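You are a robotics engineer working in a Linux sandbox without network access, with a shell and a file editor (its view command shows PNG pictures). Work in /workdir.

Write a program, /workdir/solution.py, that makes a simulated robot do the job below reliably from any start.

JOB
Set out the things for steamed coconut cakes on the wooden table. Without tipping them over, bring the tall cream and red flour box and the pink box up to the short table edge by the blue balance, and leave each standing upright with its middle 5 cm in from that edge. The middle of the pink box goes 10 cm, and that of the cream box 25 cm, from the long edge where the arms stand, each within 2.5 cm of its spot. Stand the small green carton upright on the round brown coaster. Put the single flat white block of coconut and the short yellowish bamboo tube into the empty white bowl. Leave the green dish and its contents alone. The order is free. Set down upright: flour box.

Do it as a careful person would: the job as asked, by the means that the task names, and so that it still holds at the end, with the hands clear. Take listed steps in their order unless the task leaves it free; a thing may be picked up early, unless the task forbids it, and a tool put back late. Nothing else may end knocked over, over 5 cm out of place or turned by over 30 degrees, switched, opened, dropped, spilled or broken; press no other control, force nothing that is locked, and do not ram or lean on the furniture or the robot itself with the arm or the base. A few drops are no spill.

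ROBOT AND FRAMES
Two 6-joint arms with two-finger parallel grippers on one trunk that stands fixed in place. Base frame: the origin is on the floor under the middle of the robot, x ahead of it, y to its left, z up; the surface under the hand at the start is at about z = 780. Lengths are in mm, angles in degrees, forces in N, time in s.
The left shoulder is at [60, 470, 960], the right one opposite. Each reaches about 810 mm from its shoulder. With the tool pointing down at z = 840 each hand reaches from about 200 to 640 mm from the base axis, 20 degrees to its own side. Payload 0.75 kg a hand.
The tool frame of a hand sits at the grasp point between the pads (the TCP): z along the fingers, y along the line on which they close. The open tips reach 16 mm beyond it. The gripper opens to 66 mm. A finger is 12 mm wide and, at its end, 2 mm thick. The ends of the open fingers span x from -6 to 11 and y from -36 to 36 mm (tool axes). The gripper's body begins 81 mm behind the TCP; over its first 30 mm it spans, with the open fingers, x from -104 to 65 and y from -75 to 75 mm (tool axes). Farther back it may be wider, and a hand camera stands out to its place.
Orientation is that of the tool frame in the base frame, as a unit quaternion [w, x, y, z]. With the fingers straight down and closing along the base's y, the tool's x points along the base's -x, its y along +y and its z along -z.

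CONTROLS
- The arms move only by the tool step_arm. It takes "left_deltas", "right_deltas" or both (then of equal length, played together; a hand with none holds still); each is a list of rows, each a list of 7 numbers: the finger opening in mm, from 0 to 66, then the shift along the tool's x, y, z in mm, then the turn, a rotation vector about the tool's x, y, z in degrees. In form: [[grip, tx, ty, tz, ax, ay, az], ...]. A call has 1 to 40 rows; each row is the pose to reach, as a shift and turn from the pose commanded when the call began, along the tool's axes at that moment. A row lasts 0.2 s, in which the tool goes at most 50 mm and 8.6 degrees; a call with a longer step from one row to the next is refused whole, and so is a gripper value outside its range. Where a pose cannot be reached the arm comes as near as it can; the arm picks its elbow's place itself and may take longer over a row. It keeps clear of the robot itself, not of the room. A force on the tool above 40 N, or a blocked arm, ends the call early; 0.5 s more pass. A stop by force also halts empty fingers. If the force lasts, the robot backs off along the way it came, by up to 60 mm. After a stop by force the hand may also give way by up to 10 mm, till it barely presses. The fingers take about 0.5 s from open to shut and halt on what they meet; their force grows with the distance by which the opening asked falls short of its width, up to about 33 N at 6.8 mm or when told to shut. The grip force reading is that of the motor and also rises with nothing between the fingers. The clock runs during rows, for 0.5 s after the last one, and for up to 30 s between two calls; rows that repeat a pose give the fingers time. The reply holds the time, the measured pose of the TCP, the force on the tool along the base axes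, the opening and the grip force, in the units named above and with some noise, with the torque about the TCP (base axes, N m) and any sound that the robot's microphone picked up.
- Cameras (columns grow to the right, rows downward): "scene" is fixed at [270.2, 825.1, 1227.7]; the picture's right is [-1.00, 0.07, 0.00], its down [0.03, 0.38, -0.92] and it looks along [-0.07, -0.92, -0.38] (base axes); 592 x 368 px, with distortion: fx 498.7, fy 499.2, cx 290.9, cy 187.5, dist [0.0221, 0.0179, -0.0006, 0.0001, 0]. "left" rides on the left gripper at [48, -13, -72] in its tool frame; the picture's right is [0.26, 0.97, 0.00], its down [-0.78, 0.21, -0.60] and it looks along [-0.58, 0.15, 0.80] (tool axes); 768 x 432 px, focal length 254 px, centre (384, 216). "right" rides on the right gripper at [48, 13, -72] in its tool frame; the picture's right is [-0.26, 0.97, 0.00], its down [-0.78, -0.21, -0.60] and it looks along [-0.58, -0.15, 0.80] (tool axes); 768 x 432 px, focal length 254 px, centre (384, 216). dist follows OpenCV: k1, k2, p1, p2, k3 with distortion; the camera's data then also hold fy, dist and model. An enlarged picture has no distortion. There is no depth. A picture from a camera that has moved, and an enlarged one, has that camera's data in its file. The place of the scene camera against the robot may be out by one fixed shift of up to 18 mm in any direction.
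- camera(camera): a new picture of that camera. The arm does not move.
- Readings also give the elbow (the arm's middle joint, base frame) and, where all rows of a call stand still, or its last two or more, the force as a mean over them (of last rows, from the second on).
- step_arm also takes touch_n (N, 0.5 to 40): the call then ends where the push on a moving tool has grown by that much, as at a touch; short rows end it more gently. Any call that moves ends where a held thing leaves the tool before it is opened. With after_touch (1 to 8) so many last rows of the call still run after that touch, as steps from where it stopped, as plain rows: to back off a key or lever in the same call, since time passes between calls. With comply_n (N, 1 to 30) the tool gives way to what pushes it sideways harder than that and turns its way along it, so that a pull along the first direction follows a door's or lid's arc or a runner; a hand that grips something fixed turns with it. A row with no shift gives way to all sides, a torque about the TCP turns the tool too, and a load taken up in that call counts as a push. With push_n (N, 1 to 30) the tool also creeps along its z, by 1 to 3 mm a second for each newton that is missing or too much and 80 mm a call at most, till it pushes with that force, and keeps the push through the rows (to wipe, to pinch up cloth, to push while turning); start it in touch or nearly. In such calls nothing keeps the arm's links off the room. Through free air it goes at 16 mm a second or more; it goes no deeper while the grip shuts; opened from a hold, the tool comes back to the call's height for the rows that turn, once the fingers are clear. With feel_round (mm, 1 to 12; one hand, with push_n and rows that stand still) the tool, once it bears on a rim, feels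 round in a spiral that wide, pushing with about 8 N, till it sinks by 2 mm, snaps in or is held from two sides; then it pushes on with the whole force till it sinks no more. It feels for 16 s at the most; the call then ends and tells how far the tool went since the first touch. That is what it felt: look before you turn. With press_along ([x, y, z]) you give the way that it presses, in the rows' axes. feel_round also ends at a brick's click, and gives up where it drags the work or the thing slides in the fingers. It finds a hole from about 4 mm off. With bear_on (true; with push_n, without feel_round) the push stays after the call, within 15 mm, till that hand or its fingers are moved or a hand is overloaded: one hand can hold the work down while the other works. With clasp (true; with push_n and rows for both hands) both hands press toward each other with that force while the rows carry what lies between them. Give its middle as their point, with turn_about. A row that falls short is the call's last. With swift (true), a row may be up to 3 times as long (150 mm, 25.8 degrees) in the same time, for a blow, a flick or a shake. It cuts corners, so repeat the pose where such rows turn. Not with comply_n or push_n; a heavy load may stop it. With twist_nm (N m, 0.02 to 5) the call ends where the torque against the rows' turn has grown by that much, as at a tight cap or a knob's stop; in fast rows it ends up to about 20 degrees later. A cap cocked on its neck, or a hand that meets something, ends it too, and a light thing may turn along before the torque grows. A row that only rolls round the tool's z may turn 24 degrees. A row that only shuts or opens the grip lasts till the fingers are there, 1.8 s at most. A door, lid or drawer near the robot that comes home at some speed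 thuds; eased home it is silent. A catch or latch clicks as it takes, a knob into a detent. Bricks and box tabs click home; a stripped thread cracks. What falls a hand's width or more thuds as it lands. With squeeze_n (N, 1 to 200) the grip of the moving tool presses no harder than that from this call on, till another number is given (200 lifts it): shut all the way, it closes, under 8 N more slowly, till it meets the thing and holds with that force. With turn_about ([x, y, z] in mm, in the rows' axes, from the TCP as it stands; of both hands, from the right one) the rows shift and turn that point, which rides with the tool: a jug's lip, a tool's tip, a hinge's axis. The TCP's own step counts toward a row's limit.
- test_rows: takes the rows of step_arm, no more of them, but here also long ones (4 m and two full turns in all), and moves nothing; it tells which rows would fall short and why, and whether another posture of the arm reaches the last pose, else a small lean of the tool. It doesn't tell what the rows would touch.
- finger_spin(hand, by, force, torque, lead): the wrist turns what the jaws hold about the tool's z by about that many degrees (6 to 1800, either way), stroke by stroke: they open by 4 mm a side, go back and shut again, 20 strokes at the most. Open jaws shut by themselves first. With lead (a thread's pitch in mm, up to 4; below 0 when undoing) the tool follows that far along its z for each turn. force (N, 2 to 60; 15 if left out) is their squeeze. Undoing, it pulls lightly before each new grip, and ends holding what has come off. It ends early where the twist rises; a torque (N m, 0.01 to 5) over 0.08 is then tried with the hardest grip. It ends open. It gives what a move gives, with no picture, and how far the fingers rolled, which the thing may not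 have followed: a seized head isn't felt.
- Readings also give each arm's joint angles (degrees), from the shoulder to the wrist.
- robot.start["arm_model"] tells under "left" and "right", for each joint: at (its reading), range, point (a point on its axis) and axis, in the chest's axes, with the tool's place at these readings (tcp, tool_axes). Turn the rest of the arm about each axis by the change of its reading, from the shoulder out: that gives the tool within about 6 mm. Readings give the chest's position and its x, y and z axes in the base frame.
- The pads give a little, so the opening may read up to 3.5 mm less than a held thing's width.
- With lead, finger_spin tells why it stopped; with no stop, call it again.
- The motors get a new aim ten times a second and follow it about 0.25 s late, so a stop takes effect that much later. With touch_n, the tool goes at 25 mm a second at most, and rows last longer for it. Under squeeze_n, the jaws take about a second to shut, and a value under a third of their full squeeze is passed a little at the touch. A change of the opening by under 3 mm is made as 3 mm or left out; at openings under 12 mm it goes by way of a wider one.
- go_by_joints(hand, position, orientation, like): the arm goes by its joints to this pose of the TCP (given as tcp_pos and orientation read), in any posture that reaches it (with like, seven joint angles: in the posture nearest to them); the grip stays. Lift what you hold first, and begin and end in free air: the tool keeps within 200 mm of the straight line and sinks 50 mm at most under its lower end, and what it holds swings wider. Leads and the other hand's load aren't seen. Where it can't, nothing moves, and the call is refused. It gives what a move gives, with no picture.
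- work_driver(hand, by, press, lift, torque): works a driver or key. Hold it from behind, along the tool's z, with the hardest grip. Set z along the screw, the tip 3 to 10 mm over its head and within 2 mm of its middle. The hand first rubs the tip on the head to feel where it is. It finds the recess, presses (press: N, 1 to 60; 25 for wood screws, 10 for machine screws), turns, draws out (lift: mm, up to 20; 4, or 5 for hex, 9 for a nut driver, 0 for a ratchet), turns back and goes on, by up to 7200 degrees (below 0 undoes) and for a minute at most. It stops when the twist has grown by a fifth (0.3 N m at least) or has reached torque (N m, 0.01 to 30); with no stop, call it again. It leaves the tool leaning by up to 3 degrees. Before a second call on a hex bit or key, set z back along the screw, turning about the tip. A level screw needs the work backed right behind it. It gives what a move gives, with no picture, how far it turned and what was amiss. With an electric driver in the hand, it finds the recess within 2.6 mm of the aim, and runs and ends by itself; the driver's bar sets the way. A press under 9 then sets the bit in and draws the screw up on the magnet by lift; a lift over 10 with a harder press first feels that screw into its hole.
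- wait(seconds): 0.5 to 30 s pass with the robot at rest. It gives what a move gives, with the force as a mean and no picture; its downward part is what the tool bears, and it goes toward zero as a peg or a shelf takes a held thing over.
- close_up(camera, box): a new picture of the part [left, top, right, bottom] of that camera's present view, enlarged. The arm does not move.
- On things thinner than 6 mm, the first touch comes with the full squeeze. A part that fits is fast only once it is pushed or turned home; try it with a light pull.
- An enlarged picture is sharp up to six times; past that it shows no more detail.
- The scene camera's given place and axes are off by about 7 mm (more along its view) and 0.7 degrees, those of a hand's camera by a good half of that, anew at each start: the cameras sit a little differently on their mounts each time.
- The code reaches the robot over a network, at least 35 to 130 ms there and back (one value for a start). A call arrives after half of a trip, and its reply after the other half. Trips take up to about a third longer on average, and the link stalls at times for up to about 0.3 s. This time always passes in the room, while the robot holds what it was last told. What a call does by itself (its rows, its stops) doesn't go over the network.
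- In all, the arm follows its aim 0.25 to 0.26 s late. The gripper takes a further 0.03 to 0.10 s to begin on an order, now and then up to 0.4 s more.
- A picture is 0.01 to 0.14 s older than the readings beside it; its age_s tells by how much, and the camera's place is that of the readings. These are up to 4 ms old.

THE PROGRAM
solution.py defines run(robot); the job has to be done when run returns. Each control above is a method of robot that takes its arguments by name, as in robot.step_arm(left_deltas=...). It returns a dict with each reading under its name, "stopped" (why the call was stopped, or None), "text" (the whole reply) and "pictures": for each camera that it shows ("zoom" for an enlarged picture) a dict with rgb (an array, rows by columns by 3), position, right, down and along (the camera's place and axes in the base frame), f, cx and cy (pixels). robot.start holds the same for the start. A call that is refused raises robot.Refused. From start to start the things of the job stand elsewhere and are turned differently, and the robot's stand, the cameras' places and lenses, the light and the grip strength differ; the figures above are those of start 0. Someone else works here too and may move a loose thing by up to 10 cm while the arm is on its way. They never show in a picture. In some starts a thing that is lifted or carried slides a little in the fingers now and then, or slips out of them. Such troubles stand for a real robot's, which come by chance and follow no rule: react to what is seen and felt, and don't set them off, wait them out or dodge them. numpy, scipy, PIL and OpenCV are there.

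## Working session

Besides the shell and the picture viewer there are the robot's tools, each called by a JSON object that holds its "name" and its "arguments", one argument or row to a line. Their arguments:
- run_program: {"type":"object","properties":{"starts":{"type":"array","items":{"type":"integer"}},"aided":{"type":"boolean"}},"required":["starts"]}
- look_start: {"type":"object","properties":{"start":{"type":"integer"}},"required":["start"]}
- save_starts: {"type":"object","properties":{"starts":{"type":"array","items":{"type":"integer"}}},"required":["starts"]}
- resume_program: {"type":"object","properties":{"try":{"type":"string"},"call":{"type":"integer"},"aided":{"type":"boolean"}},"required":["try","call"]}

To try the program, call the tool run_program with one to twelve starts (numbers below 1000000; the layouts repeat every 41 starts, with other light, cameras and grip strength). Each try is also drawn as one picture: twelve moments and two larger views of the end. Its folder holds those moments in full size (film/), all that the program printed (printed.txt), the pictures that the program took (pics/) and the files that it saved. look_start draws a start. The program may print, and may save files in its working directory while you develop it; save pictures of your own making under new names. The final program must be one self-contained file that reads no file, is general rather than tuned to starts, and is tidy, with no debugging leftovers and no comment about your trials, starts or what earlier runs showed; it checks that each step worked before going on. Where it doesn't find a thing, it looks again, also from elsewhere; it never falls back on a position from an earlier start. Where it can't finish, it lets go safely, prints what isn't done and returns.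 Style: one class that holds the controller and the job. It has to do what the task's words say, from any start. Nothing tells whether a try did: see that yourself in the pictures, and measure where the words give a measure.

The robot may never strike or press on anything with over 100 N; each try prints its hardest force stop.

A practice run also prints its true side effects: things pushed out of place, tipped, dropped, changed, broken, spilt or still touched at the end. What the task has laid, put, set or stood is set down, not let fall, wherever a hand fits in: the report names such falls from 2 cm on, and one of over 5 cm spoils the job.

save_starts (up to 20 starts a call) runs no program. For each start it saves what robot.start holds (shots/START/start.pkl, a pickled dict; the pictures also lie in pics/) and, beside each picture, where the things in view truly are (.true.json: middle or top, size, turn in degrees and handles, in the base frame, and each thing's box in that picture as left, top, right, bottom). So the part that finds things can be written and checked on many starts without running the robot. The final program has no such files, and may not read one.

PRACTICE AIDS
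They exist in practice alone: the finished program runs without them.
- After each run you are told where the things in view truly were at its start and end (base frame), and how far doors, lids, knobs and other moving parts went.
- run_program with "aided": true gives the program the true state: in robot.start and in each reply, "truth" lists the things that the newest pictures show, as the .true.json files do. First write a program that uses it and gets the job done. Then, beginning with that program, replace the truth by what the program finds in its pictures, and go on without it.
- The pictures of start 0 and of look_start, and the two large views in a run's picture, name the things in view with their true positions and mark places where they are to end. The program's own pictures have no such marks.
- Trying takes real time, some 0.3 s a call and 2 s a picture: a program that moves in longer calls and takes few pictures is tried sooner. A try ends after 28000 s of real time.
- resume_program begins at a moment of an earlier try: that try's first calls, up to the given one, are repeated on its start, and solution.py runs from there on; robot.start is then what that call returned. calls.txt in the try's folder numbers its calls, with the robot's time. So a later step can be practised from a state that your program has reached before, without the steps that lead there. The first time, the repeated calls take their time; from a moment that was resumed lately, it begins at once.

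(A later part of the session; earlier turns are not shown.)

```bash
cd /workdir && ls && wc -l src/*.py && cat mk.sh && cat dev/ev.sh && sh mk.sh && grep -n "SABOTAGE" solution.py | head
```

```text
dev
mk.sh
pics
runs
shots
solution.py
src
start0
view
   87 src/a_base.py
  319 src/b_shapes.py
  388 src/c_see.py
  255 src/d_plan.py
  345 src/e_act.py
 1394 total
cd /workdir; cat src/*.py > solution.py; [ "$1" = clean ] || cat dev/dbg.py >> solution.py; python3 -c "import ast;ast.parse(open('/workdir/solution.py').read())"
for d in "$@"; do echo "${d#runs/}: $(grep -h -E 'SABO|HOLD|MOVED|LOOKFOR|STOP|PRINT T|PRINT N|CRASH|TEXT|PICK.* None |-> False' $d/log.txt | sed -E 's/^\[([0-9]+) [0-9]+\].*(SABO[^)]*|HOLD [a-z ]+\[[^]]*\]|MOVED.*|LOOKFOR.*|STOP.{40}|PRINT.*|CRASH|TEXT.*|PICK [a-z]+|-> False).*/\1 \2/; s/ +/ /g' | tr '\n' ';' | cut -c1-600) $(grep -h inbowl $d/log.txt | sed -E 's/.*, ([0-9.]+)\]/\1/' | tr '\n' ' ')"; done
1403:SABOTAGE = []
1467:        mode = SABOTAGE and SABOTAGE[_PICK % len(SABOTAGE)]
1477:                self.robot.log('SABOTAGE', mode, self.pose(arm))
```

```bash
cd /workdir && cat src/a_base.py src/b_shapes.py
```

```text
"""Sets out the things for steamed coconut cakes.

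The hand cameras fit the outlines of known shapes to picture edges. One filter holds the places
of the things together with the errors of the arms. Lengths are in mm and angles in degrees.
A hand pose is (x, y, z, heading, tilt): the fingers always close along a level line.
"""
import itertools
from types import SimpleNamespace as Record

import cv2
import numpy as np
from scipy.spatial import ConvexHull
from scipy.spatial.transform import Rotation

TABLE_Z = 780.0
OPEN = 66.0
UP = np.array([0.0, 0.0, 1.0])
DOWNWARD = np.diag([-1.0, 1.0, -1.0])


# ---------------------------------------------------------------- geometry

def turned(vector):
    return Rotation.from_rotvec(vector, degrees=True).as_matrix()


def turn_of(axes):
    return Rotation.from_matrix(axes).as_rotvec(degrees=True)


def levelling(axes):
    """The small turn that brings the steepest of these axes upright."""
    k = abs(axes[2]).argmax()
    return np.degrees(np.cross(axes[:, k] * np.sign(axes[2, k]), UP))


def wrapped(angle, period=360):
    return (angle + period / 2) % period - period / 2


def norm(vectors):
    return np.sqrt(np.einsum('...i,...i', vectors, vectors))


def grid(*ranges):
    return np.stack(np.meshgrid(*ranges, indexing='ij'), -1).reshape(-1, len(ranges))


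def frames(poses):
    """Tool places and axes of hand poses."""
    axes = Rotation.from_euler('ZY', poses[..., 3:] * [1, -1], degrees=True).as_matrix()
    return poses[..., :3], axes @ DOWNWARD


def pose_of(place, axes):
    heading = np.arctan2(-axes[0, 1], axes[1, 1])
    ahead = axes[0, 2] * np.cos(heading) + axes[1, 2] * np.sin(heading)
    return np.r_[place, np.degrees([heading, np.arctan2(ahead, -axes[2, 2])])]


def forward(arm, joints):
    """Tool place and axes for the angles of waist, shoulder, elbow, forearm, wrist and tool."""
    upper = Rotation.from_euler('ZY', joints[..., :2], degrees=True).as_matrix()
    fore = upper @ turned(joints[..., 2:3] * [0, 1, 0])
    tool = fore @ Rotation.from_euler('ZYZ', joints[..., 3:], degrees=True).as_matrix()
    return arm.shoulder + sum(l * a[..., 2] for l, a in zip(arm.links, (upper, fore, tool))), tool


def inverse(arm, place, axes):
    """Elbow-up joint angles for tool frames, with the places of elbow and wrist."""
    first, second, third = arm.links
    along, across = axes[..., 2], axes[..., 1]
    wrist = place - third * along
    x, y, z = np.moveaxis(wrist - arm.shoulder, -1, 0)
    waist = np.arctan2(y, x)
    cosine = (x * x + y * y + z * z - first ** 2 - second ** 2) / (2 * first * second)
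    bend = np.arccos(np.clip(cosine, -1, 1))
    lean = np.arctan2(np.hypot(x, y), z) - np.arctan2(second * np.sin(bend), first + second * np.cos(bend))
    upper, fore = (np.stack([np.sin(a) * np.cos(waist), np.sin(a) * np.sin(waist), np.cos(a)], -1)
                   for a in (lean, lean + bend))
    side = np.stack([-np.sin(waist), np.cos(waist), 0 * waist], -1)
    hinge = np.cross(fore, along)
    roll = np.arctan2((side * along).sum(-1), (np.cross(side, fore) * along).sum(-1))
    pitch = np.arctan2(norm(hinge), (fore * along).sum(-1))
    twist = np.arctan2((np.cross(hinge, across) * along).sum(-1), (hinge * across).sum(-1))
    joints = np.degrees(np.stack([waist, lean, bend, roll, pitch, twist], -1))
    return joints, arm.shoulder + first * upper, wrist


def cuboid(length, width, height, middle=(0, 0, 0)):
    return grid(*[(-0.5, 0.5)] * 3) * [length, width, height] + middle


def lathe(profile, sides=32):
    """Corners of a round body from (radius, height) pairs."""
    angle = np.arange(sides) * 2 * np.pi / sides
    return np.vstack([np.c_[r * np.cos(angle), r * np.sin(angle), np.full(sides, z)] for r, z in profile])


def shape(parts, step, keep=None):
    """Bounding planes, edge samples and inner points of one or more convex parts."""
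    planes, samples = [], []
    for corners in parts:
        hull = ConvexHull(corners)
        planes.append(np.unique(hull.equations.round(5) + 0.0, axis=0).astype(np.float32))
        for face, (triangle, neighbours) in enumerate(zip(hull.simplices, hull.neighbors)):
            for k, other in enumerate(neighbours):
                one, two = hull.equations[[face, other], :3]
                if other > face and one @ two < 0.99999:
                    start, end = corners[np.delete(triangle, k)]
                    count = max(1, round(norm(end - start) / step))
                    samples += [(start + (end - start) * (i + 0.5) / count, (end - start) / count, one, two)
                                for i in range(count)]
    samples = np.array([s for s in samples if keep is None or keep(*s[0])], np.float32)
    point, stretch, one, two = samples.transpose(1, 0, 2)
    return Record(planes=planes, point=point, stretch=stretch, one=one, two=two, sharp=(one * two).sum(1) < 0.7)


def block(size, colour, share):
    """A kind of thing has a telling colour, which fills at least a certain share of its picture."""
    return Record(size=np.array(size, float), round=False, colour=colour, share=share, room=[((0, 0, 0), size)],
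                  coarse=shape([cuboid(*size)], size[0] / 4), fine=shape([cuboid(*size)], size[0] / 16))


def vessel(profile, colour, share, sides=32, heap=0):
    width, height = 2 * max(r for r, _ in profile), 2 * profile[-1][1]
    return Record(size=np.array([width, width, height], float), round=True, colour=colour, share=share,
                  room=[((0, 0, heap / 2), (width, height + heap))],
                  coarse=shape([lathe(profile, 16 + sides // 4)], 25), fine=shape([lathe(profile, sides)], 8))


def fixture(parts, keep, colour, room):
    return Record(size=np.zeros(3), round=True, colour=colour, share=0.5, room=room,
                  coarse=shape(parts, 25, keep), fine=shape(parts, 10, keep))


# In the order in which they are sought. The room that a thing takes is a list of middles and sizes:
# of a box (three numbers) or of a drum (two). The table's origin is its corner by the balance,
# and the room that it takes is the balance's; the steamer's origin is the foot of its axis.
KINDS = {
    'pink box': block((100, 40, 130), 'pink', 0.35),
    'flour box': block((120, 55, 180), 'red on cream', 0.12),
    'carton': block((55, 35, 110), 'green', 0.35),
    'bowl': vessel([(33, -35), (68, 0), (80, 35)], 'white', 0.7),
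    'dish': vessel([(70, -15), (85, 15)], 'green', 0.35),
    'tray': vessel([(95, -15), (110, 15)], 'white', 0.3, heap=12),
    'steamer': fixture([cuboid(196, 253, 2, (0, 0, 1)), lathe([(129, 143), (129, 400)], 48)],
                       lambda x, y, z: 1.9 < z < 2.1 and x < 0 or 140 < z < 300, None,
                       [((0, 0, 300), (262, 320)), ((0, 0, 350), (70, 370, 50)), ((0, 0, 75), (120, 194, 150))]),
    'table': fixture([cuboid(850, 1500, 20, (425, 750, -10))], lambda x, y, z: z > -0.1 and x < 800 and y < 900,
                     'wood', [((520, -250, 0), (640, 410, 260))]),
    'tube': vessel([(20, -35), (20, 35)], 'yellow', 0.4, 24),
    'coconut': block((60, 40, 16), 'white', 0.7),
    'coaster': vessel([(42, -3), (42, 3)], 'wood', 0.8),
}
FIXED = ('table', 'steamer')
STANDING, ON_END, ON_SIDE, FLIPPED = np.eye(3), turned([0, 90, 0]), np.eye(3)[[2, 0, 1]], turned([180, 0, 0])
POSTURES = {'tube': [STANDING, ON_END], 'coconut': [STANDING, FLIPPED, ON_END, ON_SIDE],   # how things may land
            **dict.fromkeys(('pink box', 'flour box', 'carton'), [STANDING, ON_END, ON_SIDE])}
BOWL_FLOOR = 15.0                                      # how high a flat thing lies in it
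BOWL_WALL = np.array([(54, -10), (64, 0), (77, 32)])   # radius and height along its upper part
BOWL_MOUTH = np.array([p for p in grid(*[np.arange(-70, 71, 5)] * 2, [35]) if norm(p[:2]) < 70])
ROBOT_ROOM = (0, 0, 634), (352, 1300, 400)

# One finger, from the plane of its tip outward, in tool axes.
FINGER_TIP = np.array([[7.9, 0, 17], [-1.1, 0, 17], [7.9, 0.7, 17], [-1.1, 0.7, 17], [16.5, 3.4, -24.5],
                       [16.7, 17.5, -24.5], [-16.6, 4, -24.5], [-16.6, 17.5, -24.5]])
FINGER_ROOT = np.array([[x, y, z] for x, z in ((19, -35.5), (24, -42.5), (25, -48.5), (23, -53.5), (20, -57.5),
                                               (20, -69.5), (-22, -69.5), (-26, -49.5), (-17, -24.5), (16, -24.5))
                        for y in (4, 25 if z < -30 else 18)])
FINGERS = {side: Record(tip=shape([FINGER_TIP * [1, side, 1]], 2, lambda x, y, z: z > -22),
                        whole=shape([FINGER_TIP * [1, side, 1], FINGER_ROOT * [1, side, 1]], 100))
           for side in (-1, 1)}

# Balls (x, y, z, radius) that fill a finger and the rest of the hand.
FINGER_BALLS = np.array([(3.5, 1, 13, 4.5), (2.5, 3, 3, 7), (-3, 6, -10, 8), (5, 6, -10, 8), (-8, 10, -25, 10),
                         (8, 10, -25, 10), (-11, 13, -47, 15), (11, 13, -47, 15)])
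HAND_BALLS = np.array([(0, y, -80, 22) for y in (-56, -28, 0, 28, 56)] + [(48, y, -76, 13) for y in (-13, 13)]
                      + [(42, 0, -100, 26), (-45, 0, -100, 28), (-80, 0, -98, 30), (0, 0, -115, 42),
                         (0, 0, -158, 42), (0, 0, -200, 44)])


def half_height(name, axes):
    size = KINDS[name].size
    if KINDS[name].round:
        return (size[0] * norm(axes[2, :2]) + size[2] * abs(axes[2, 2])) / 2
    return abs(axes[2]) @ size / 2


def looks_round(name, axes):
    """Whether a thing is the same from above, however it is turned."""
    return KINDS[name].round and abs(axes[2, 2]) > 0.9


def righting(name, axes):
    """The quarter turn that stands a toppled box or carton up again; no turn for anything else."""
    toppled = name in ('pink box', 'flour box', 'carton') and axes[2, 2] < 0.5
    return turned(90 * toppled * np.cross(axes[:, 2], UP))


def box_distance(points, middle, size):
    """Signed distance to a box or, where the size has two numbers, to a drum."""
    x, y, z = np.moveaxis(points - np.float32(middle), -1, 0)
    beyond = [abs(a) - length / 2 for a, length in zip((x, y, z) if len(size) == 3 else (np.hypot(x, y), z), size)]
    return np.sqrt(sum(np.maximum(b, 0) ** 2 for b in beyond)) + np.minimum(np.max(beyond, 0), 0)


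def bowl_distance(points):
    flat = np.stack([norm(points[..., :2]), points[..., 2]], -1)[..., None, :] - BOWL_WALL[:-1]
    wall = np.diff(BOWL_WALL, axis=0)
    return norm(flat - ((flat * wall).sum(-1) / (wall ** 2).sum(1)).clip(0, 1)[..., None] * wall).min(-1) - 3.5


def skin(size, step=28):
    """Points on the edges of a box."""
    points = grid(*[np.linspace(-0.5, 0.5, int(np.ceil(length / step)) + 1) for length in size])
    return points[(abs(points) == 0.5).sum(1) > 1] * size


# ---------------------------------------------------------------- pictures

CELL = 4            # pixels to a cell of the depth maps
WAYS = 8            # bins of edge direction
FAR = 1e4           # depth where nothing is in the way


def prepared(picture):
    """A picture in the forms that the fits use, with the distance to the next edge of each direction."""
    rgb = picture['rgb'].astype(np.float32)
    lab = cv2.cvtColor(cv2.GaussianBlur(rgb / 255, (0, 0), 0.8), cv2.COLOR_RGB2Lab)
    dx, dy = cv2.Sobel(lab, -1, 1, 0, scale=1 / 8), cv2.Sobel(lab, -1, 0, 1, scale=1 / 8)
    xx, xy, yy = (cv2.GaussianBlur((a * b).sum(2), (0, 0), 0.8) for a, b in ((dx, dx), (dx, dy), (dy, dy)))
    way = np.arctan2(2 * xy, xx - yy) / 2
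    strength = np.sqrt(np.hypot(xx - yy, 2 * xy)) * 100
    edges = cv2.Canny(*((strength * f(way)).astype(np.int16) for f in (np.cos, np.sin)), 150, 220, L2gradient=True)
    gaps = [cv2.distanceTransform(1 - ((edges > 0) & (abs(wrapped(way - k * np.pi / WAYS, np.pi)) < 0.36))
                                  .astype(np.uint8), cv2.DIST_L2, 3) for k in range(WAYS)]
    logs = np.log(cv2.GaussianBlur(rgb, (0, 0), 1) + 8)
    height, width = way.shape
    middle = np.array([picture['cx'], picture['cy']]) - 0.5
    cells = (grid(np.arange(height // CELL), np.arange(width // CELL))[:, ::-1] + 0.5) * CELL - 0.5
    rays = np.c_[(cells - middle) / picture['f'], np.ones(len(cells))].astype(np.float32)
    return Record(lab=lab, gaps=np.array(gaps), tint=logs[..., ::2] - logs[..., 1:2], f=picture['f'], middle=middle,
                  limit=np.array([width, height]) - 1, rays=rays.reshape(height // CELL, width // CELL, 3),
                  eye=np.array(picture['position']), axes=np.array([picture[k] for k in ('right', 'down', 'along')]).T)


def colours(view, wood):
    """Colour masks, judged against the table's wood so that the camera's cast drops out."""
    red, blue = np.moveaxis(view.tint - wood, -1, 0)
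    pink, cream = (red > -0.05) & (blue > 0.33), (red > -0.5) & (blue > 0.07)
    return {'wood': (abs(red) < 0.16) & (abs(blue + red) < 0.2), 'pink': pink, 'green': red < -0.55,
            'red on cream': np.where(red > 0.18, 1, 0.11 * cream) * ~pink,
            'white': (red < -0.12) & (red > -0.5) & (blue > 0.17), 'husk': (abs(red) < 0.11) & (blue > 0.1),
            'yellow': (red < 0.06) & (red > -0.4) & (blue + 1.2 * red < -0.11)}


def colour_mask(view, kind, axes):
    """Where a picture has the colour of a thing in this posture. The coconut's underside is brown."""
    return view.colours['husk' if kind is KINDS['coconut'] and axes[2, 2] < -0.5 else kind.colour]


def pixels(view, seen):
    """Pixels of points that are given in the camera's axes."""
    return seen[..., :2] / np.maximum(seen[..., 2:], 1) * view.f + view.middle


def indices(view, spots):
    column, row = np.moveaxis(np.rint(spots.clip(0, view.limit)).astype(int), -1, 0)
    return row, column


def depth_map(view, body, place, axes, hollow=False):
    """How far off a body hides what lies behind it: from its near side or, if it is hollow, from its far side."""
    eye = ((view.eye - place) @ axes).astype(np.float32)
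    rays = view.rays @ (view.axes.T @ axes).astype(np.float32)
    depth = np.full(rays.shape[:2], FAR, np.float32)
    for planes in body.planes:
        slope = np.tensordot(planes[:, :3], rays, (1, 2))
        reach = -(planes[:, :3] @ eye + planes[:, 3])[:, None, None] / np.where(slope == 0, 1e-9, slope)
        enter, leave = np.where(slope < 0, reach, 0).max(0), np.where(slope >= 0, reach, np.inf).min(0)
        depth = np.minimum(depth, np.where(enter < leave, leave if hollow else enter, FAR))
    return cv2.erode(depth, np.ones((3, 3)))


def outline(view, body, places, axes, cover=None):
    """The edge samples of a body as a view shows them, for each of several places."""
    rays = body.point - ((view.eye - places) @ axes).astype(np.float32)[..., None, :]
    to_view = (axes.T @ view.axes).astype(np.float32)
    one, two = ((rays * normal).sum(-1) < 0 for normal in (body.one, body.two))
    outward = np.cross(body.stretch, rays)
    outward *= np.sign((outward * (body.one + body.two)).sum(-1, keepdims=True))
    seen, normal = rays @ to_view, (outward @ to_view)[..., :2]
    depth, spots, span = np.maximum(seen[..., 2], 1), pixels(view, seen), norm(normal) + 1e-6
    weight = ((one != two) + 0.4 * (one & two & body.sharp)) * span / norm(rays)
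    shown = (depth > 15) & (spots > 3).all(-1) & (spots < view.limit - 3).all(-1)
    if cover is not None:
        row, column = indices(view, spots)
        shown &= cover[row // CELL, column // CELL] > depth - 6
    return Record(seen=seen, spots=spots, normal=normal / span[..., None], scale=view.f / depth,
                  rim=one != two, weight=weight * shown, total=weight.sum(-1))


def edge_hits(view, line, tolerance):
    """How well each sample of an outline meets a picture edge of its own direction."""
    way = np.rint(np.arctan2(line.normal[..., 1], line.normal[..., 0]) * WAYS / np.pi).astype(int) % WAYS
    return np.exp(-0.5 * (view.gaps[(way, *indices(view, line.spots))] / tolerance) ** 2)


def likeness(view, kind, body, places, axes, cover, slack, tinted=True):
    """For each place: the share of the thing's outline in sight, and how well edges and colour agree with it."""
    line = outline(view, body, places, axes, cover)
    shown, hits = line.weight.sum(-1) + 1e-6, line.weight * edge_hits(view, line, 1.2 + slack * line.scale)
    agreement = hits.sum(-1) / shown
    if tinted and kind.colour:
        mask, weight = colour_mask(view, kind, axes), line.weight * line.rim
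        shift = line.normal * (2 + (4 + slack) * line.scale[..., None])
        inner, outer = (mask[indices(view, line.spots + way * shift)] for way in (-1, 1))
        if kind.colour == 'wood':
            agreement = (hits * (0.2 + 0.8 * inner)).sum(-1) / shown
        else:
            inner, outer = ((weight * side).sum(-1) / (weight.sum(-1) + 1e-6) for side in (inner, outer))
            agreement *= (0.3 + 0.7 * np.minimum(1, inner / kind.share)) * (1 - 0.6 * np.maximum(0, outer - 0.3))
    return shown / (line.total + 1e-6), agreement


def colour_votes(view, kind, feet, axes, cover):
    """For each place on the table: how much of the thing's colour is where it would be, and how little round it."""
    *spans, height = abs(axes) @ kind.size if abs(axes[2, 2]) < 0.9 else kind.size
    inner = grid(*[(-0.3, 0, 0.3)] * 2, (0.1, 0.35, 0.65, 0.9)) * [min(spans), min(spans), height]
    seen = (feet[:, None] + np.r_[inner, lathe([(max(spans) / 2 + 18, height / 2)], 12)] - view.eye) @ view.axes
    spots = pixels(view, seen)
    row, column = indices(view, spots)
    shown = (cover[row // CELL, column // CELL] > seen[..., 2] - 20) & ((spots > 0) & (spots < view.limit)).all(-1)
    hits = colour_mask(view, kind, axes)[row, column] * shown
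    return np.minimum(hits[:, :len(inner)].mean(1), kind.share + 0.2) - 0.4 * hits[:, len(inner):].mean(1)


def edge_offsets(view, spots, normals, spread):
    """Distance along each normal to the likeliest edge, and how distinct that edge is."""
    steps = np.arange(-int(3 * spread.max()) - 3, int(3 * spread.max()) + 4)
    across = spots[:, None] + normals[:, None] * steps[:, None]
    profile = sum(cv2.remap(view.lab, (across + side * normals[:, None, ::-1] * [1, -1]).astype(np.float32), None,
                            cv2.INTER_LINEAR, borderMode=cv2.BORDER_REPLICATE) for side in (-1.5, 0, 1.5)) / 3
    slope = norm(profile[:, 2:] - profile[:, :-2]) / 2
    before, here, after = slope[:, :-2], slope[:, 1:-1], slope[:, 2:]
    distinct = ((here >= before) & (here > after)) * here ** 2 / (here ** 2 + 16)
    best = np.arange(len(spots)), (distinct * np.exp(-0.5 * (steps[2:-2] / (1.5 * spread[:, None])) ** 2)).argmax(1)
    fraction = 0.5 * (before - after)[best] / np.minimum((before - 2 * here + after)[best], -1e-6)
    return steps[2:-2][best[1]] + fraction.clip(-1, 1), distinct[best]


def edge_terms(view, line, blur):
    """For the samples in sight: places, gradients and edge offsets (all in mm), tolerances and weights."""
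    shown = line.weight > 0
    seen, normal, scale, weight = line.seen[shown], line.normal[shown], line.scale[shown], line.weight[shown]
    spread = np.minimum(0.6 + blur * scale, 14)
    offset, distinct = edge_offsets(view, line.spots[shown], normal, spread)
    gradient = np.c_[normal, -(normal * seen[:, :2]).sum(1) / seen[:, 2]] @ view.axes.T
    weight = weight * min(1 / 12, 20 / weight.sum()) * distinct
    return view.eye + seen @ view.axes.T, gradient, offset / scale, spread / scale, weight


def robust_step(slopes, offsets, tolerances, weights, information, pull):
    """One Gauss-Newton step with a prior, in which outliers lose their weight."""
    step = np.zeros(len(pull))
    for _ in range(4):
        weight = weights / (1 + ((offsets - slopes @ step) / (1.2 * tolerances)) ** 2) ** 2 / tolerances ** 2
        total = slopes.T @ (slopes * weight[:, None]) + information
        step = np.linalg.solve(total, slopes.T @ (weight * offsets) + information @ pull)
    return step, total


def camera_mount(view, opening):
    """The true place and axes of a hand camera in tool axes, from the outlines of its fingers."""
    def tips(shift=0):
        for side, finger in FINGERS.items():
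            line = outline(view, finger.tip, np.array([0, side * opening / 2, 0]) - shift, np.eye(3))
            line.weight *= line.rim
            yield line

    eye, axes = view.eye, view.axes
    shifts = grid(np.arange(-11, 12), np.arange(-11, 12), np.arange(-14, 15, 2)) @ axes.T
    score = np.concatenate([sum((line.weight * edge_hits(view, line, 2.0)).sum(-1) / line.total for line in tips(part))
                            for part in np.array_split(shifts, 16)])
    error = np.r_[shifts[score.argmax()], 0, 0, 0]
    for blur in (0.6, 0.6, 0.3, 0.2, 0.2, 0.2):
        view.eye, view.axes = eye + error[:3], turned(error[3:]) @ axes
        terms = [edge_terms(view, line, blur) for line in tips()]
        points, gradient, offsets, tolerances, weights = map(np.concatenate, zip(*terms))
        slopes = -np.c_[gradient, np.radians(np.cross(points - view.eye, gradient))]
        information = np.diag(np.repeat([5.0, 0.4], 3) ** -2)
        error += robust_step(slopes, offsets, tolerances, 2 * weights, information, -error)[0]
    return eye + error[:3], turned(error[3:]) @ axes


def straight_lines(view):
    """Normals of the planes through the camera and the straight edges of the room, with weights."""
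    grey = (view.lab[..., 0] * 2.55).clip(0, 255).astype(np.uint8)
    ends = cv2.createLineSegmentDetector().detect(grey)[0].reshape(-1, 2, 2)
    length = norm(ends[:, 0] - ends[:, 1])
    row, column = indices(view, ends.mean(1))
    keep = (length > 14) & (view.own[row // CELL, column // CELL] == FAR)
    rays = np.dstack([(ends[keep] - view.middle) / view.f, np.ones((keep.sum(), 2))])
    normals = np.cross(rays[:, 0], rays[:, 1])
    return normals / norm(normals)[:, None], np.minimum(length[keep], 100) / 100
```

```bash
cd /workdir && cat src/c_see.py
```

```text
# ---------------------------------------------------------------- the job

# Standard deviations for the filter.
ARM_DOUBT = np.array([0.8, 0.7, 0.7, 3, 3, 3, 7, 5, 4, 1, 1, 1])  # joint offsets, shift of the foot, turn of the tool
TIP_DOUBT = 4.0                                                   # what these add up to at the fingertips
VIEW_DOUBT = np.array([1.2, 1.2, 1.2, 0.3, 0.3, 0.3])             # what they leave open in one picture
RESTING = np.array([6, 6, 0.3, 0.2, 0.2, 6])                      # a thing just found on a level support

FRICTION = np.array([0.15, 0.25, 0.38, 0.1, 0.22, 0.1])           # how far each joint trails its command
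SHOULDER_FRICTION, SHOULDER_SAG = 0.0019, 0.0035                  # and the shoulder, for each mm of reach
SURVEY = {'left': [(350, 80, 1100, -35, 15), (250, 70, 1110, -15, -2), (300, 270, 1130, -15, 22),
                   (230, 340, 1120, 0, -3)],
          'right': [(340, -130, 1110, 15, 20), (250, -130, 1120, 15, -2), (340, -320, 1140, 15, 20),
                    (230, -360, 1130, 5, -6)]}
CARRY = 24.0                                                      # things travel this far above the table
MARGINS = 2, -3                                                   # round the hand's model, as a rule and at need
PINCHES = (36, 0), (22, 0), (30, 8)                               # how far below the top and short of the middle
BOX_SPOTS = {'pink box': (100, 50), 'flour box': (250, 50)}       # from the table's corner
BASES = {'pink box': 'table', 'flour box': 'table', 'carton': 'coaster', 'coconut': 'bowl', 'tube': 'bowl'}
SQUEEZE = {'pink box': 14, 'flour box': 16, 'carton': 14, 'coconut': 11, 'tube': 11}   # in N; card buckles under more


class CakeTable:
    """Controller and job. A step that fails raises RuntimeError, and the job plans anew from what it sees."""

    def __init__(self, robot):
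        self.robot = robot
        self.random = np.random.default_rng(0)
        self.things = {}
        self.fallen = set()
        self.slots = {name: slice(24 + 6 * i, 30 + 6 * i) for i, name in enumerate(KINDS)}
        self.state = np.zeros(24 + 6 * len(KINDS))
        self.prior = self.state.copy()
        self.covariance = np.diag(np.r_[ARM_DOUBT, ARM_DOUBT, np.tile(RESTING, len(KINDS))] ** 2)
        self.false_alarms = dict.fromkeys(KINDS, 0)
        self.placings = dict.fromkeys(BASES, 0)
        self.detours = dict.fromkeys(BASES, 0)
        self.regrips = dict.fromkeys(BASES, 0)
        self.least_margin = MARGINS[0]
        self.arms = [self.new_arm('left', 0), self.new_arm('right', 12)]

    def new_arm(self, name, slot):
        start = self.robot.start
        model = start['arm_model'][name]
        points = np.array(model['point'] + [model['tcp']]) + start['chest position']
        arm = Record(name=name, slot=slice(slot, slot + 12), shoulder=points[1], drift=np.zeros(6), held=None,
                     links=norm(np.diff(points[1::2], axis=0)), residual=np.zeros(6), grip=OPEN, wood=None, way_out=0,
                     home=np.array(SURVEY[name][-1], float))
        self.read(arm, start)
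        arm.command, arm.bias = arm.joints, -self.lag(arm, arm.joints)
        place, axes = forward(arm, arm.joints)
        view = prepared(start['pictures'][name])
        view.eye, view.axes = (view.eye - place) @ axes, axes.T @ view.axes
        arm.mount = camera_mount(view, arm.opening)
        slopes = self.tool_slopes(arm, arm.joints)[:3] / TIP_DOUBT
        self.covariance[arm.slot, arm.slot] = np.linalg.inv(np.diag(ARM_DOUBT ** -2) + slopes.T @ slopes)
        return arm

    def read(self, arm, reply):
        w, x, y, z = reply[arm.name + '_orientation']
        axes = Rotation.from_quat([x, y, z, w]).as_matrix()
        arm.joints = inverse(arm, np.array(reply[arm.name + '_tcp_pos']), axes)[0]
        arm.opening = reply[arm.name + '_gripper_width']

    # ------------------------------------------------------------ estimates

    def tool(self, arm, joints, residual=np.zeros(6), change=0):
        """Where the tool truly is at these joint readings."""
        error = self.state[arm.slot] + change
        place, axes = forward(arm, joints + error[..., :6])
        return place + error[..., 6:9] + residual[:3], turned(residual[3:]) @ axes @ turned(error[..., 9:])

    def tool_slopes(self, arm, joints):
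        """How the tool shifts and turns with each of the arm's errors."""
        places, axes = self.tool(arm, joints, change=np.r_[np.zeros((1, 12)), np.eye(12) / 100])
        return np.c_[places[1:] - places[0], turn_of(axes[1:] @ axes[0].T)].T * 100

    def joints_for(self, arm, poses):
        """The joint readings at which the tool truly has these poses, with the places of elbow and wrist."""
        error, (place, axes) = self.state[arm.slot], frames(poses)
        joints, elbow, wrist = inverse(arm, place - error[6:9] - arm.residual[:3],
                                       turned(-arm.residual[3:]) @ axes @ turned(-error[9:]))
        return joints - error[:6], elbow, wrist

    def pose(self, arm):
        pose = pose_of(*self.tool(arm, arm.joints, arm.residual))
        pose[3] = arm.joints[0] + wrapped(pose[3] - arm.joints[0])
        return pose

    def where(self, name):
        """The middle and the axes of a thing."""
        for arm in self.arms:
            if arm.held and arm.held.name == name:
                place, axes = self.tool(arm, arm.joints, arm.residual)
                return place + axes @ arm.held.place, axes @ arm.held.axes
        thing, change = self.things[name], self.state[self.slots[name]]
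        return thing.place + change[:3], turned(change[3:]) @ thing.axes

    def enter(self, name, place, axes):
        """Start the estimate of a thing afresh."""
        slot = self.slots[name]
        self.fallen.discard(name)
        self.things[name] = Record(place=np.array(place, float), axes=axes, lost=False,
                                   in_bowl=self.over_base(name, place, 'bowl', 65))
        self.state[slot] = self.prior[slot] = self.covariance[slot] = self.covariance[:, slot] = 0
        self.covariance[slot, slot] = np.diag(RESTING ** 2)

    def known(self, name):
        return name in self.things and not self.things[name].lost

    def settled(self):
        """The things that stand free at a known place."""
        held = [arm.held.name for arm in self.arms if arm.held]
        return [name for name, thing in self.things.items() if not (thing.lost or thing.in_bowl or name in held)]

    def over_base(self, name, places, base, radius):
        """Whether the thing belongs on or in this base and would be over it at these places."""
        belongs = BASES.get(name) == base and base in self.things
        return belongs and norm((places - self.where(base)[0])[..., :2]) < radius

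    def support(self, name, places):
        """The height of what a thing would stand on at these places."""
        floor = BOWL_FLOOR + sum(KINDS['coconut'].size[2] for other, thing in self.things.items()
                                 if thing.in_bowl and other != name)
        return (TABLE_Z + KINDS['coaster'].size[2] * self.over_base(name, places, 'coaster', 42)
                + floor * self.over_base(name, places, 'bowl', 45))

    # ------------------------------------------------------------ seeing

    def aim(self, view):
        """Put a view's camera where the present estimate has it."""
        view.tool, axes = self.tool(view.arm, view.joints, view.error)
        view.eye, view.axes = view.tool + axes @ view.arm.mount[0], axes @ view.arm.mount[1]
        return axes

    def snap(self, arm):
        """A new picture, with the parts of it that the fingers hide."""
        self.read(arm, self.robot.wait(seconds=0.5))
        view = prepared(self.robot.camera(camera=arm.name)['pictures'][arm.name])
        view.arm, view.joints, view.error, view.lines, view.depths = arm, arm.joints, np.zeros(6), None, {}
        axes = self.aim(view)
        view.own = np.min([depth_map(view, finger.whole, view.tool + axes[:, 1] * side * arm.opening / 2, axes)
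                           for side, finger in FINGERS.items()], 0)
        if arm.wood is not None:
            view.colours = colours(view, arm.wood)
        arm.view = view
        return view

    def cover(self, view, name):
        """The depth map of all that may hide this thing."""
        maps, inside = [view.own], name in self.fallen or name in self.things and self.things[name].in_bowl
        for other, thing in self.things.items():
            if other not in (name, 'table') and not thing.lost:
                (place, axes), hollow = self.where(other), inside and other == 'bowl'
                key = other, hollow
                if key not in view.depths or norm(view.depths[key][0] - place + view.eye) > 2:
                    view.depths[key] = place - view.eye, depth_map(view, KINDS[other].coarse, place, axes, hollow)
                maps.append(view.depths[key][1])
        return np.min(maps, 0)

    def adjust(self, views, blurs, final=False):
        """Fit arms and things to the edges in the views. A final fit becomes the prior of later ones."""
        count = len(self.state)
        total = information = np.diag(np.r_[np.ones(count), np.tile(VIEW_DOUBT, len(views))] ** -2)
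        information[:count, :count] = np.linalg.inv(self.covariance)
        for blur in blurs:
            terms = [(np.zeros((1, len(information))), [0], [1], [0])]
            for i, view in enumerate(views):
                self.aim(view)
                moves = np.zeros((6, len(information)))
                moves[:, view.arm.slot] = self.tool_slopes(view.arm, view.joints)
                moves[:, count + 6 * i:count + 6 * i + 6] = np.eye(6)
                if view.lines:
                    normals = view.lines[0] @ view.axes.T
                    nearest = np.eye(3)[abs(normals).argmin(1)]
                    terms.append((np.cross(normals, nearest) @ moves[3:], -np.degrees((normals * nearest).sum(1)),
                                  np.full(len(normals), 0.35 + 0.1 * blur), view.lines[1] / 4))
                for name in self.settled():
                    place, axes = self.where(name)
                    line = outline(view, KINDS[name].fine, place, axes, self.cover(view, name))
                    if line.weight.any():
                        points, gradient, *rest = edge_terms(view, line, blur)
                        slopes = -np.c_[gradient, np.radians(np.cross(points - view.tool, gradient))] @ moves
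                        slopes[:, self.slots[name]] = np.c_[gradient, np.radians(np.cross(points - place, gradient))]
                        terms.append((slopes, *rest))
            pull = np.r_[self.prior - self.state, -np.ravel([view.error for view in views])]
            step, total = robust_step(*map(np.concatenate, zip(*terms)), information, pull)
            self.state += step[:count]
            for view, change in zip(views, step[count:].reshape(-1, 6)):
                view.error += change
                self.aim(view)
        if final:
            self.prior, self.covariance = self.state.copy(), np.linalg.inv(total)[:count, :count]

    def agreement(self, views, name, place, axes, tinted=True):
        """How much of a thing at this place the views would show in all, and how well they agree with it."""
        shown, fit = np.array([likeness(view, KINDS[name], KINDS[name].fine, place, axes, self.cover(view, name),
                                        1.2, tinted) for view in views]).T
        return shown.sum(), shown @ fit / shown.sum()

    def region(self, name):
        """A grid of the places where a thing may be."""
        low, high = {'table': ((100, -650), (400, -150)), 'steamer': ((550, -450), (950, 250))}.get(
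            name, ((180, -520), (780, 600)))
        if name in self.things:
            low, high = self.where(name)[0][:2] + [[-130], [135]]
        return grid(np.arange(low[0], high[0], 10), np.arange(low[1], high[1], 10), [TABLE_Z])

    def search(self, views, name, axes, nearby=False):
        """The score, place and axes with which a thing in this posture agrees best with the views."""
        kind, places, half = KINDS[name], self.region(name), half_height(name, axes)
        covers, spins = [self.cover(view, name) for view in views], not looks_round(name, axes)

        def scores(places, yaw, slack):
            places[:, 2] = self.support(name, places) + half
            return sum(shown * (fit - 0.3) for shown, fit in (
                likeness(view, kind, kind.coarse, places, turned(UP * yaw) @ axes, cover, slack)
                for view, cover in zip(views, covers)))

        def refined(place, yaw, step):
            near = place + grid(*[np.arange(-3, 4) * step] * 2, [0])
            yaws = yaw + np.arange(-2, 3) * 1.5 * step if spins else [0]
            score = np.array([scores(near, yaw, 0.4 + 0.6 * step) for yaw in yaws])
            turn, spot = np.unravel_index(score.argmax(), score.shape)
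            return score.max(), near[spot], yaws[turn]

        if nearby:
            found = [refined(self.where(name)[0], 0, 2)]
        else:
            if kind.colour not in (None, 'wood'):
                votes = sum(colour_votes(view, kind, places, axes, cover) for view, cover in zip(views, covers))
                places = places[np.argsort(-votes)[:300 if spins else 1500]]
            yaws = np.arange(0, 180, 15) if spins else [0]
            score, found = np.array([scores(places, yaw, 5) for yaw in yaws]), []
            for _ in range(4):
                turn, spot = np.unravel_index(score.argmax(), score.shape)
                found.append(refined(places[spot], yaws[turn], 3))
                score[:, norm(places - places[spot]) < 15] = -np.inf
        score, place, yaw = refined(*max(found, key=lambda entry: entry[0])[1:], 0.8)
        return score, place, turned(UP * yaw) @ axes

    def shows_tube_in_bowl(self, view):
        """Whether yellow shows in the bowl's mouth. So the tube is found there however it leans."""
        seen = (self.where('bowl')[0] + BOWL_MOUTH - view.eye) @ view.axes
        yellow = view.colours['yellow'][indices(view, pixels(view, seen))]
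        return (yellow & self.in_sight(view, seen, self.cover(view, 'tube') + 6)).mean() > 0.03

    def enter_in_bowl(self, name):
        self.enter(name, self.goal(name, STANDING)[0], STANDING)

    def find(self, views, name, least=0.52):
        """Enter a thing where the views show it, if they do. One that has fallen may be lying."""
        former, fallen = self.things.get(name), name in self.fallen
        if name == 'tube' and (former or fallen) and self.known('bowl') and any(map(self.shows_tube_in_bowl, views)):
            self.enter_in_bowl(name)
            return True
        postures = POSTURES[name] if fallen else [former.axes if former else STANDING]
        _, place, axes = max((self.search(views, name, axes) for axes in postures), key=lambda entry: entry[0])
        if fallen and former and abs(axes[2, 2]) < 0.5 and axes[:, 2] @ (place - former.place) < 0:
            axes = turned(180 * UP) @ axes      # its top points away from where it stood
        shown, fit = self.agreement(views, name, place, axes, not (former and self.over_base(name, place, 'bowl', 45)))
        if shown > min(0.9, 0.2 + 0.25 * len(views)) and fit > least:
            self.enter(name, place, axes)
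            return True
        return False

    def level(self, arm, views):
        """A first estimate of an arm's error from the square lines of the room, and its camera's tint of wood."""
        turns = grid(*[np.arange(-10, 10.5, 1.0)] * 3)
        score, axes = 0, turned(turns).astype(np.float32)
        for view in views:
            view.lines = straight_lines(view)
            normals = (view.lines[0] @ arm.mount[1].T).astype(np.float32)
            miss = abs((self.aim(view).astype(np.float32) @ axes) @ normals.T).min(1)
            score = score + np.exp(-0.5 * (miss / 0.018) ** 2) @ view.lines[1]
        self.state[arm.slot][9:] = turns[(score * np.exp(-(turns ** 2).sum(1) / 800)).argmax()]
        tints = np.vstack([view.tint[::CELL, ::CELL][view.own == FAR] for view in views])
        arm.wood = np.median(tints[(tints[:, 0] > 0.15) & (tints[:, 1] < -0.25)], 0)
        for view in views:
            view.colours = colours(view, arm.wood)

    def map_table(self, views):
        for arm in self.arms:
            self.level(arm, [view for view in views if view.arm is arm])
        self.adjust(views, (8, 8, 5, 3, 2))
        for least in (0.52, 0.4, 0.52):
            for name in KINDS:
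                if name not in self.things and self.find(views, name, least):
                    self.adjust(views, (3, 1.5))
            for name in self.settled():
                if self.agreement(views, name, *self.where(name))[1] < 0.52:
                    del self.things[name]
        self.adjust(views, (1.5, 0.8, 0.5, 0.5), final=True)

    def recheck(self, view, name, wanted):
        """Seek a thing that a view does not show well at its place: first close by, then farther off."""
        shown, fit = self.agreement([view], name, *self.where(name), tinted=False)
        if shown > 0.25 and fit < wanted:
            _, place, axes = self.search([view], name, self.where(name)[1], nearby=True)
            better = self.agreement([view], name, place, axes, tinted=False)[1]
            if better > max(0.6, fit + 0.12):
                self.enter(name, place, axes)
            if better < 0.75 and not self.find([view], name, max(0.55, better + 0.15)):
                self.things[name].lost = better < 0.45 and shown > 0.25 * (1 + self.false_alarms[name])

    def recheck_hold(self, view):
        """Fit the held thing anew, as it may have slid down or swung a little between the pads."""
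        held, tool_axes = view.arm.held, self.aim(view)
        kind, across = KINDS[held.name], tool_axes[:, 1]
        place, axes = tool_axes @ held.place, tool_axes @ held.axes
        before = likeness(view, kind, kind.fine, view.tool + place, axes, view.own, 1.5, False)[1]
        for step, heights in ((2.5, np.arange(-16, 1)), (1, np.arange(-2, 3))) if before < 0.9 else ():
            shifts = grid((-2, 0, 2), (-1.5, 0, 1.5), step * heights) @ [np.cross(across, UP), across, UP]
            options = []
            for swing in np.arange(-3, 4) * step:
                places, swung = turned(across * swing) @ place + shifts, turned(across * swing) @ axes
                shown, fit = likeness(view, kind, kind.fine, view.tool + places, swung, view.own, 0.6 * step, False)
                score = shown * (fit - 0.3) - (abs(swing) + norm(shifts * [1, 1, 0.1])) / 200
                options.append((score.max(), places[score.argmax()], swung))
            _, place, axes = max(options, key=lambda option: option[0])
        after = likeness(view, kind, kind.fine, view.tool + place, axes, view.own, 1.5, False)[1]
        if after > max(0.55, before + (0.35 if held.name == 'coconut' else 0.1)):
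            view.arm.held = self.hold(held, place @ tool_axes, tool_axes.T @ axes)

    def look(self, arm, watch=None):
        """Take a picture and bring the estimates up to date. Tells which things are not where they were."""
        view = self.snap(arm)
        standing = [name for name in self.settled() if name not in FIXED]
        before = {name: self.where(name) for name in standing}
        if arm.held:
            before[arm.held.name] = self.where(arm.held.name)
            self.recheck_hold(view)
        if watch in standing:
            slot = self.slots[watch]
            self.covariance[slot, slot] += np.diag((RESTING * [0.4, 0.4, 0, 0, 0, 0.4]) ** 2)
        self.adjust([view], (2.5, 1.5))
        for name in standing:
            self.recheck(view, name, 0.85 if name == watch else 0.6)
        self.adjust([view], (2, 1, 0.5, 0.5), final=True)
        arm.residual = view.error
        moved = [name for name, (place, axes) in before.items() if self.things[name].lost
                 or norm(self.where(name)[0] - place) > (8 if name in BASES else 12)
                 or not looks_round(name, axes) and abs(self.where(name)[1][:, 1] @ axes[:, 1]) < 0.985]
        for thing in self.things.values():
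            thing.lost |= thing.in_bowl and 'bowl' in moved
        return moved

    def viewpoint(self, arm, places, worth):
        """The pose from which a hand sees the most of these places past its fingers, and how much that is."""
        reach = 480 if 'steamer' in self.things else 370
        poses = self.random.uniform((220, -480, 1040, -70, -10), (reach, 480, 1150, 70, 40), (500, 5))
        poses = poses[self.strain(arm, poses, OPEN)[0] < 1]
        tool, axes = frames(poses)
        seen = (places - (tool + axes @ arm.mount[0])[:, None]) @ (axes @ arm.mount[1])
        gain = (self.in_sight(arm.view, seen, arm.view.own) * np.minimum(1, 400 / norm(seen)) ** 2) @ worth
        return gain.max(), poses[gain.argmax()]

    @staticmethod
    def in_sight(view, seen, cover):
        spots = pixels(view, seen)
        row, column = indices(view, spots)
        return ((spots > 15) & (spots < view.limit - 15)).all(-1) & (cover[row // CELL, column // CELL] > seen[..., 2])

    def unseen(self, views, name, places):
        """For each place, a worth that shrinks with each view that has shown it."""
        return 0.25 ** sum((self.in_sight(view, (places - view.eye) @ view.axes, self.cover(view, name))
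                            for view in views), np.zeros(len(places)))

    def look_at(self, places, worth):
        """Take a picture from where either hand sees these places best."""
        _, pose, arm = max(((*self.viewpoint(arm, places, worth), arm) for arm in self.arms), key=lambda v: v[0])
        self.make_way(arm)
        self.move(arm, pose)
        self.look(arm)
        return arm.view

    def look_for(self, name, views=()):
        """Look from one place after another, at what has been seen least, till the thing turns up."""
        views, places = list(views), self.region(name)[::7] + UP * KINDS[name].size[2] / 2
        former = self.where(name)[0] if name in self.things else None
        for _ in range(4):
            views.append(self.look_at(places, self.unseen(views, name, places)))
            if self.find(views, name):
                self.false_alarms[name] += former is not None and norm(self.where(name)[0] - former) < 8
                return True
        return False
```

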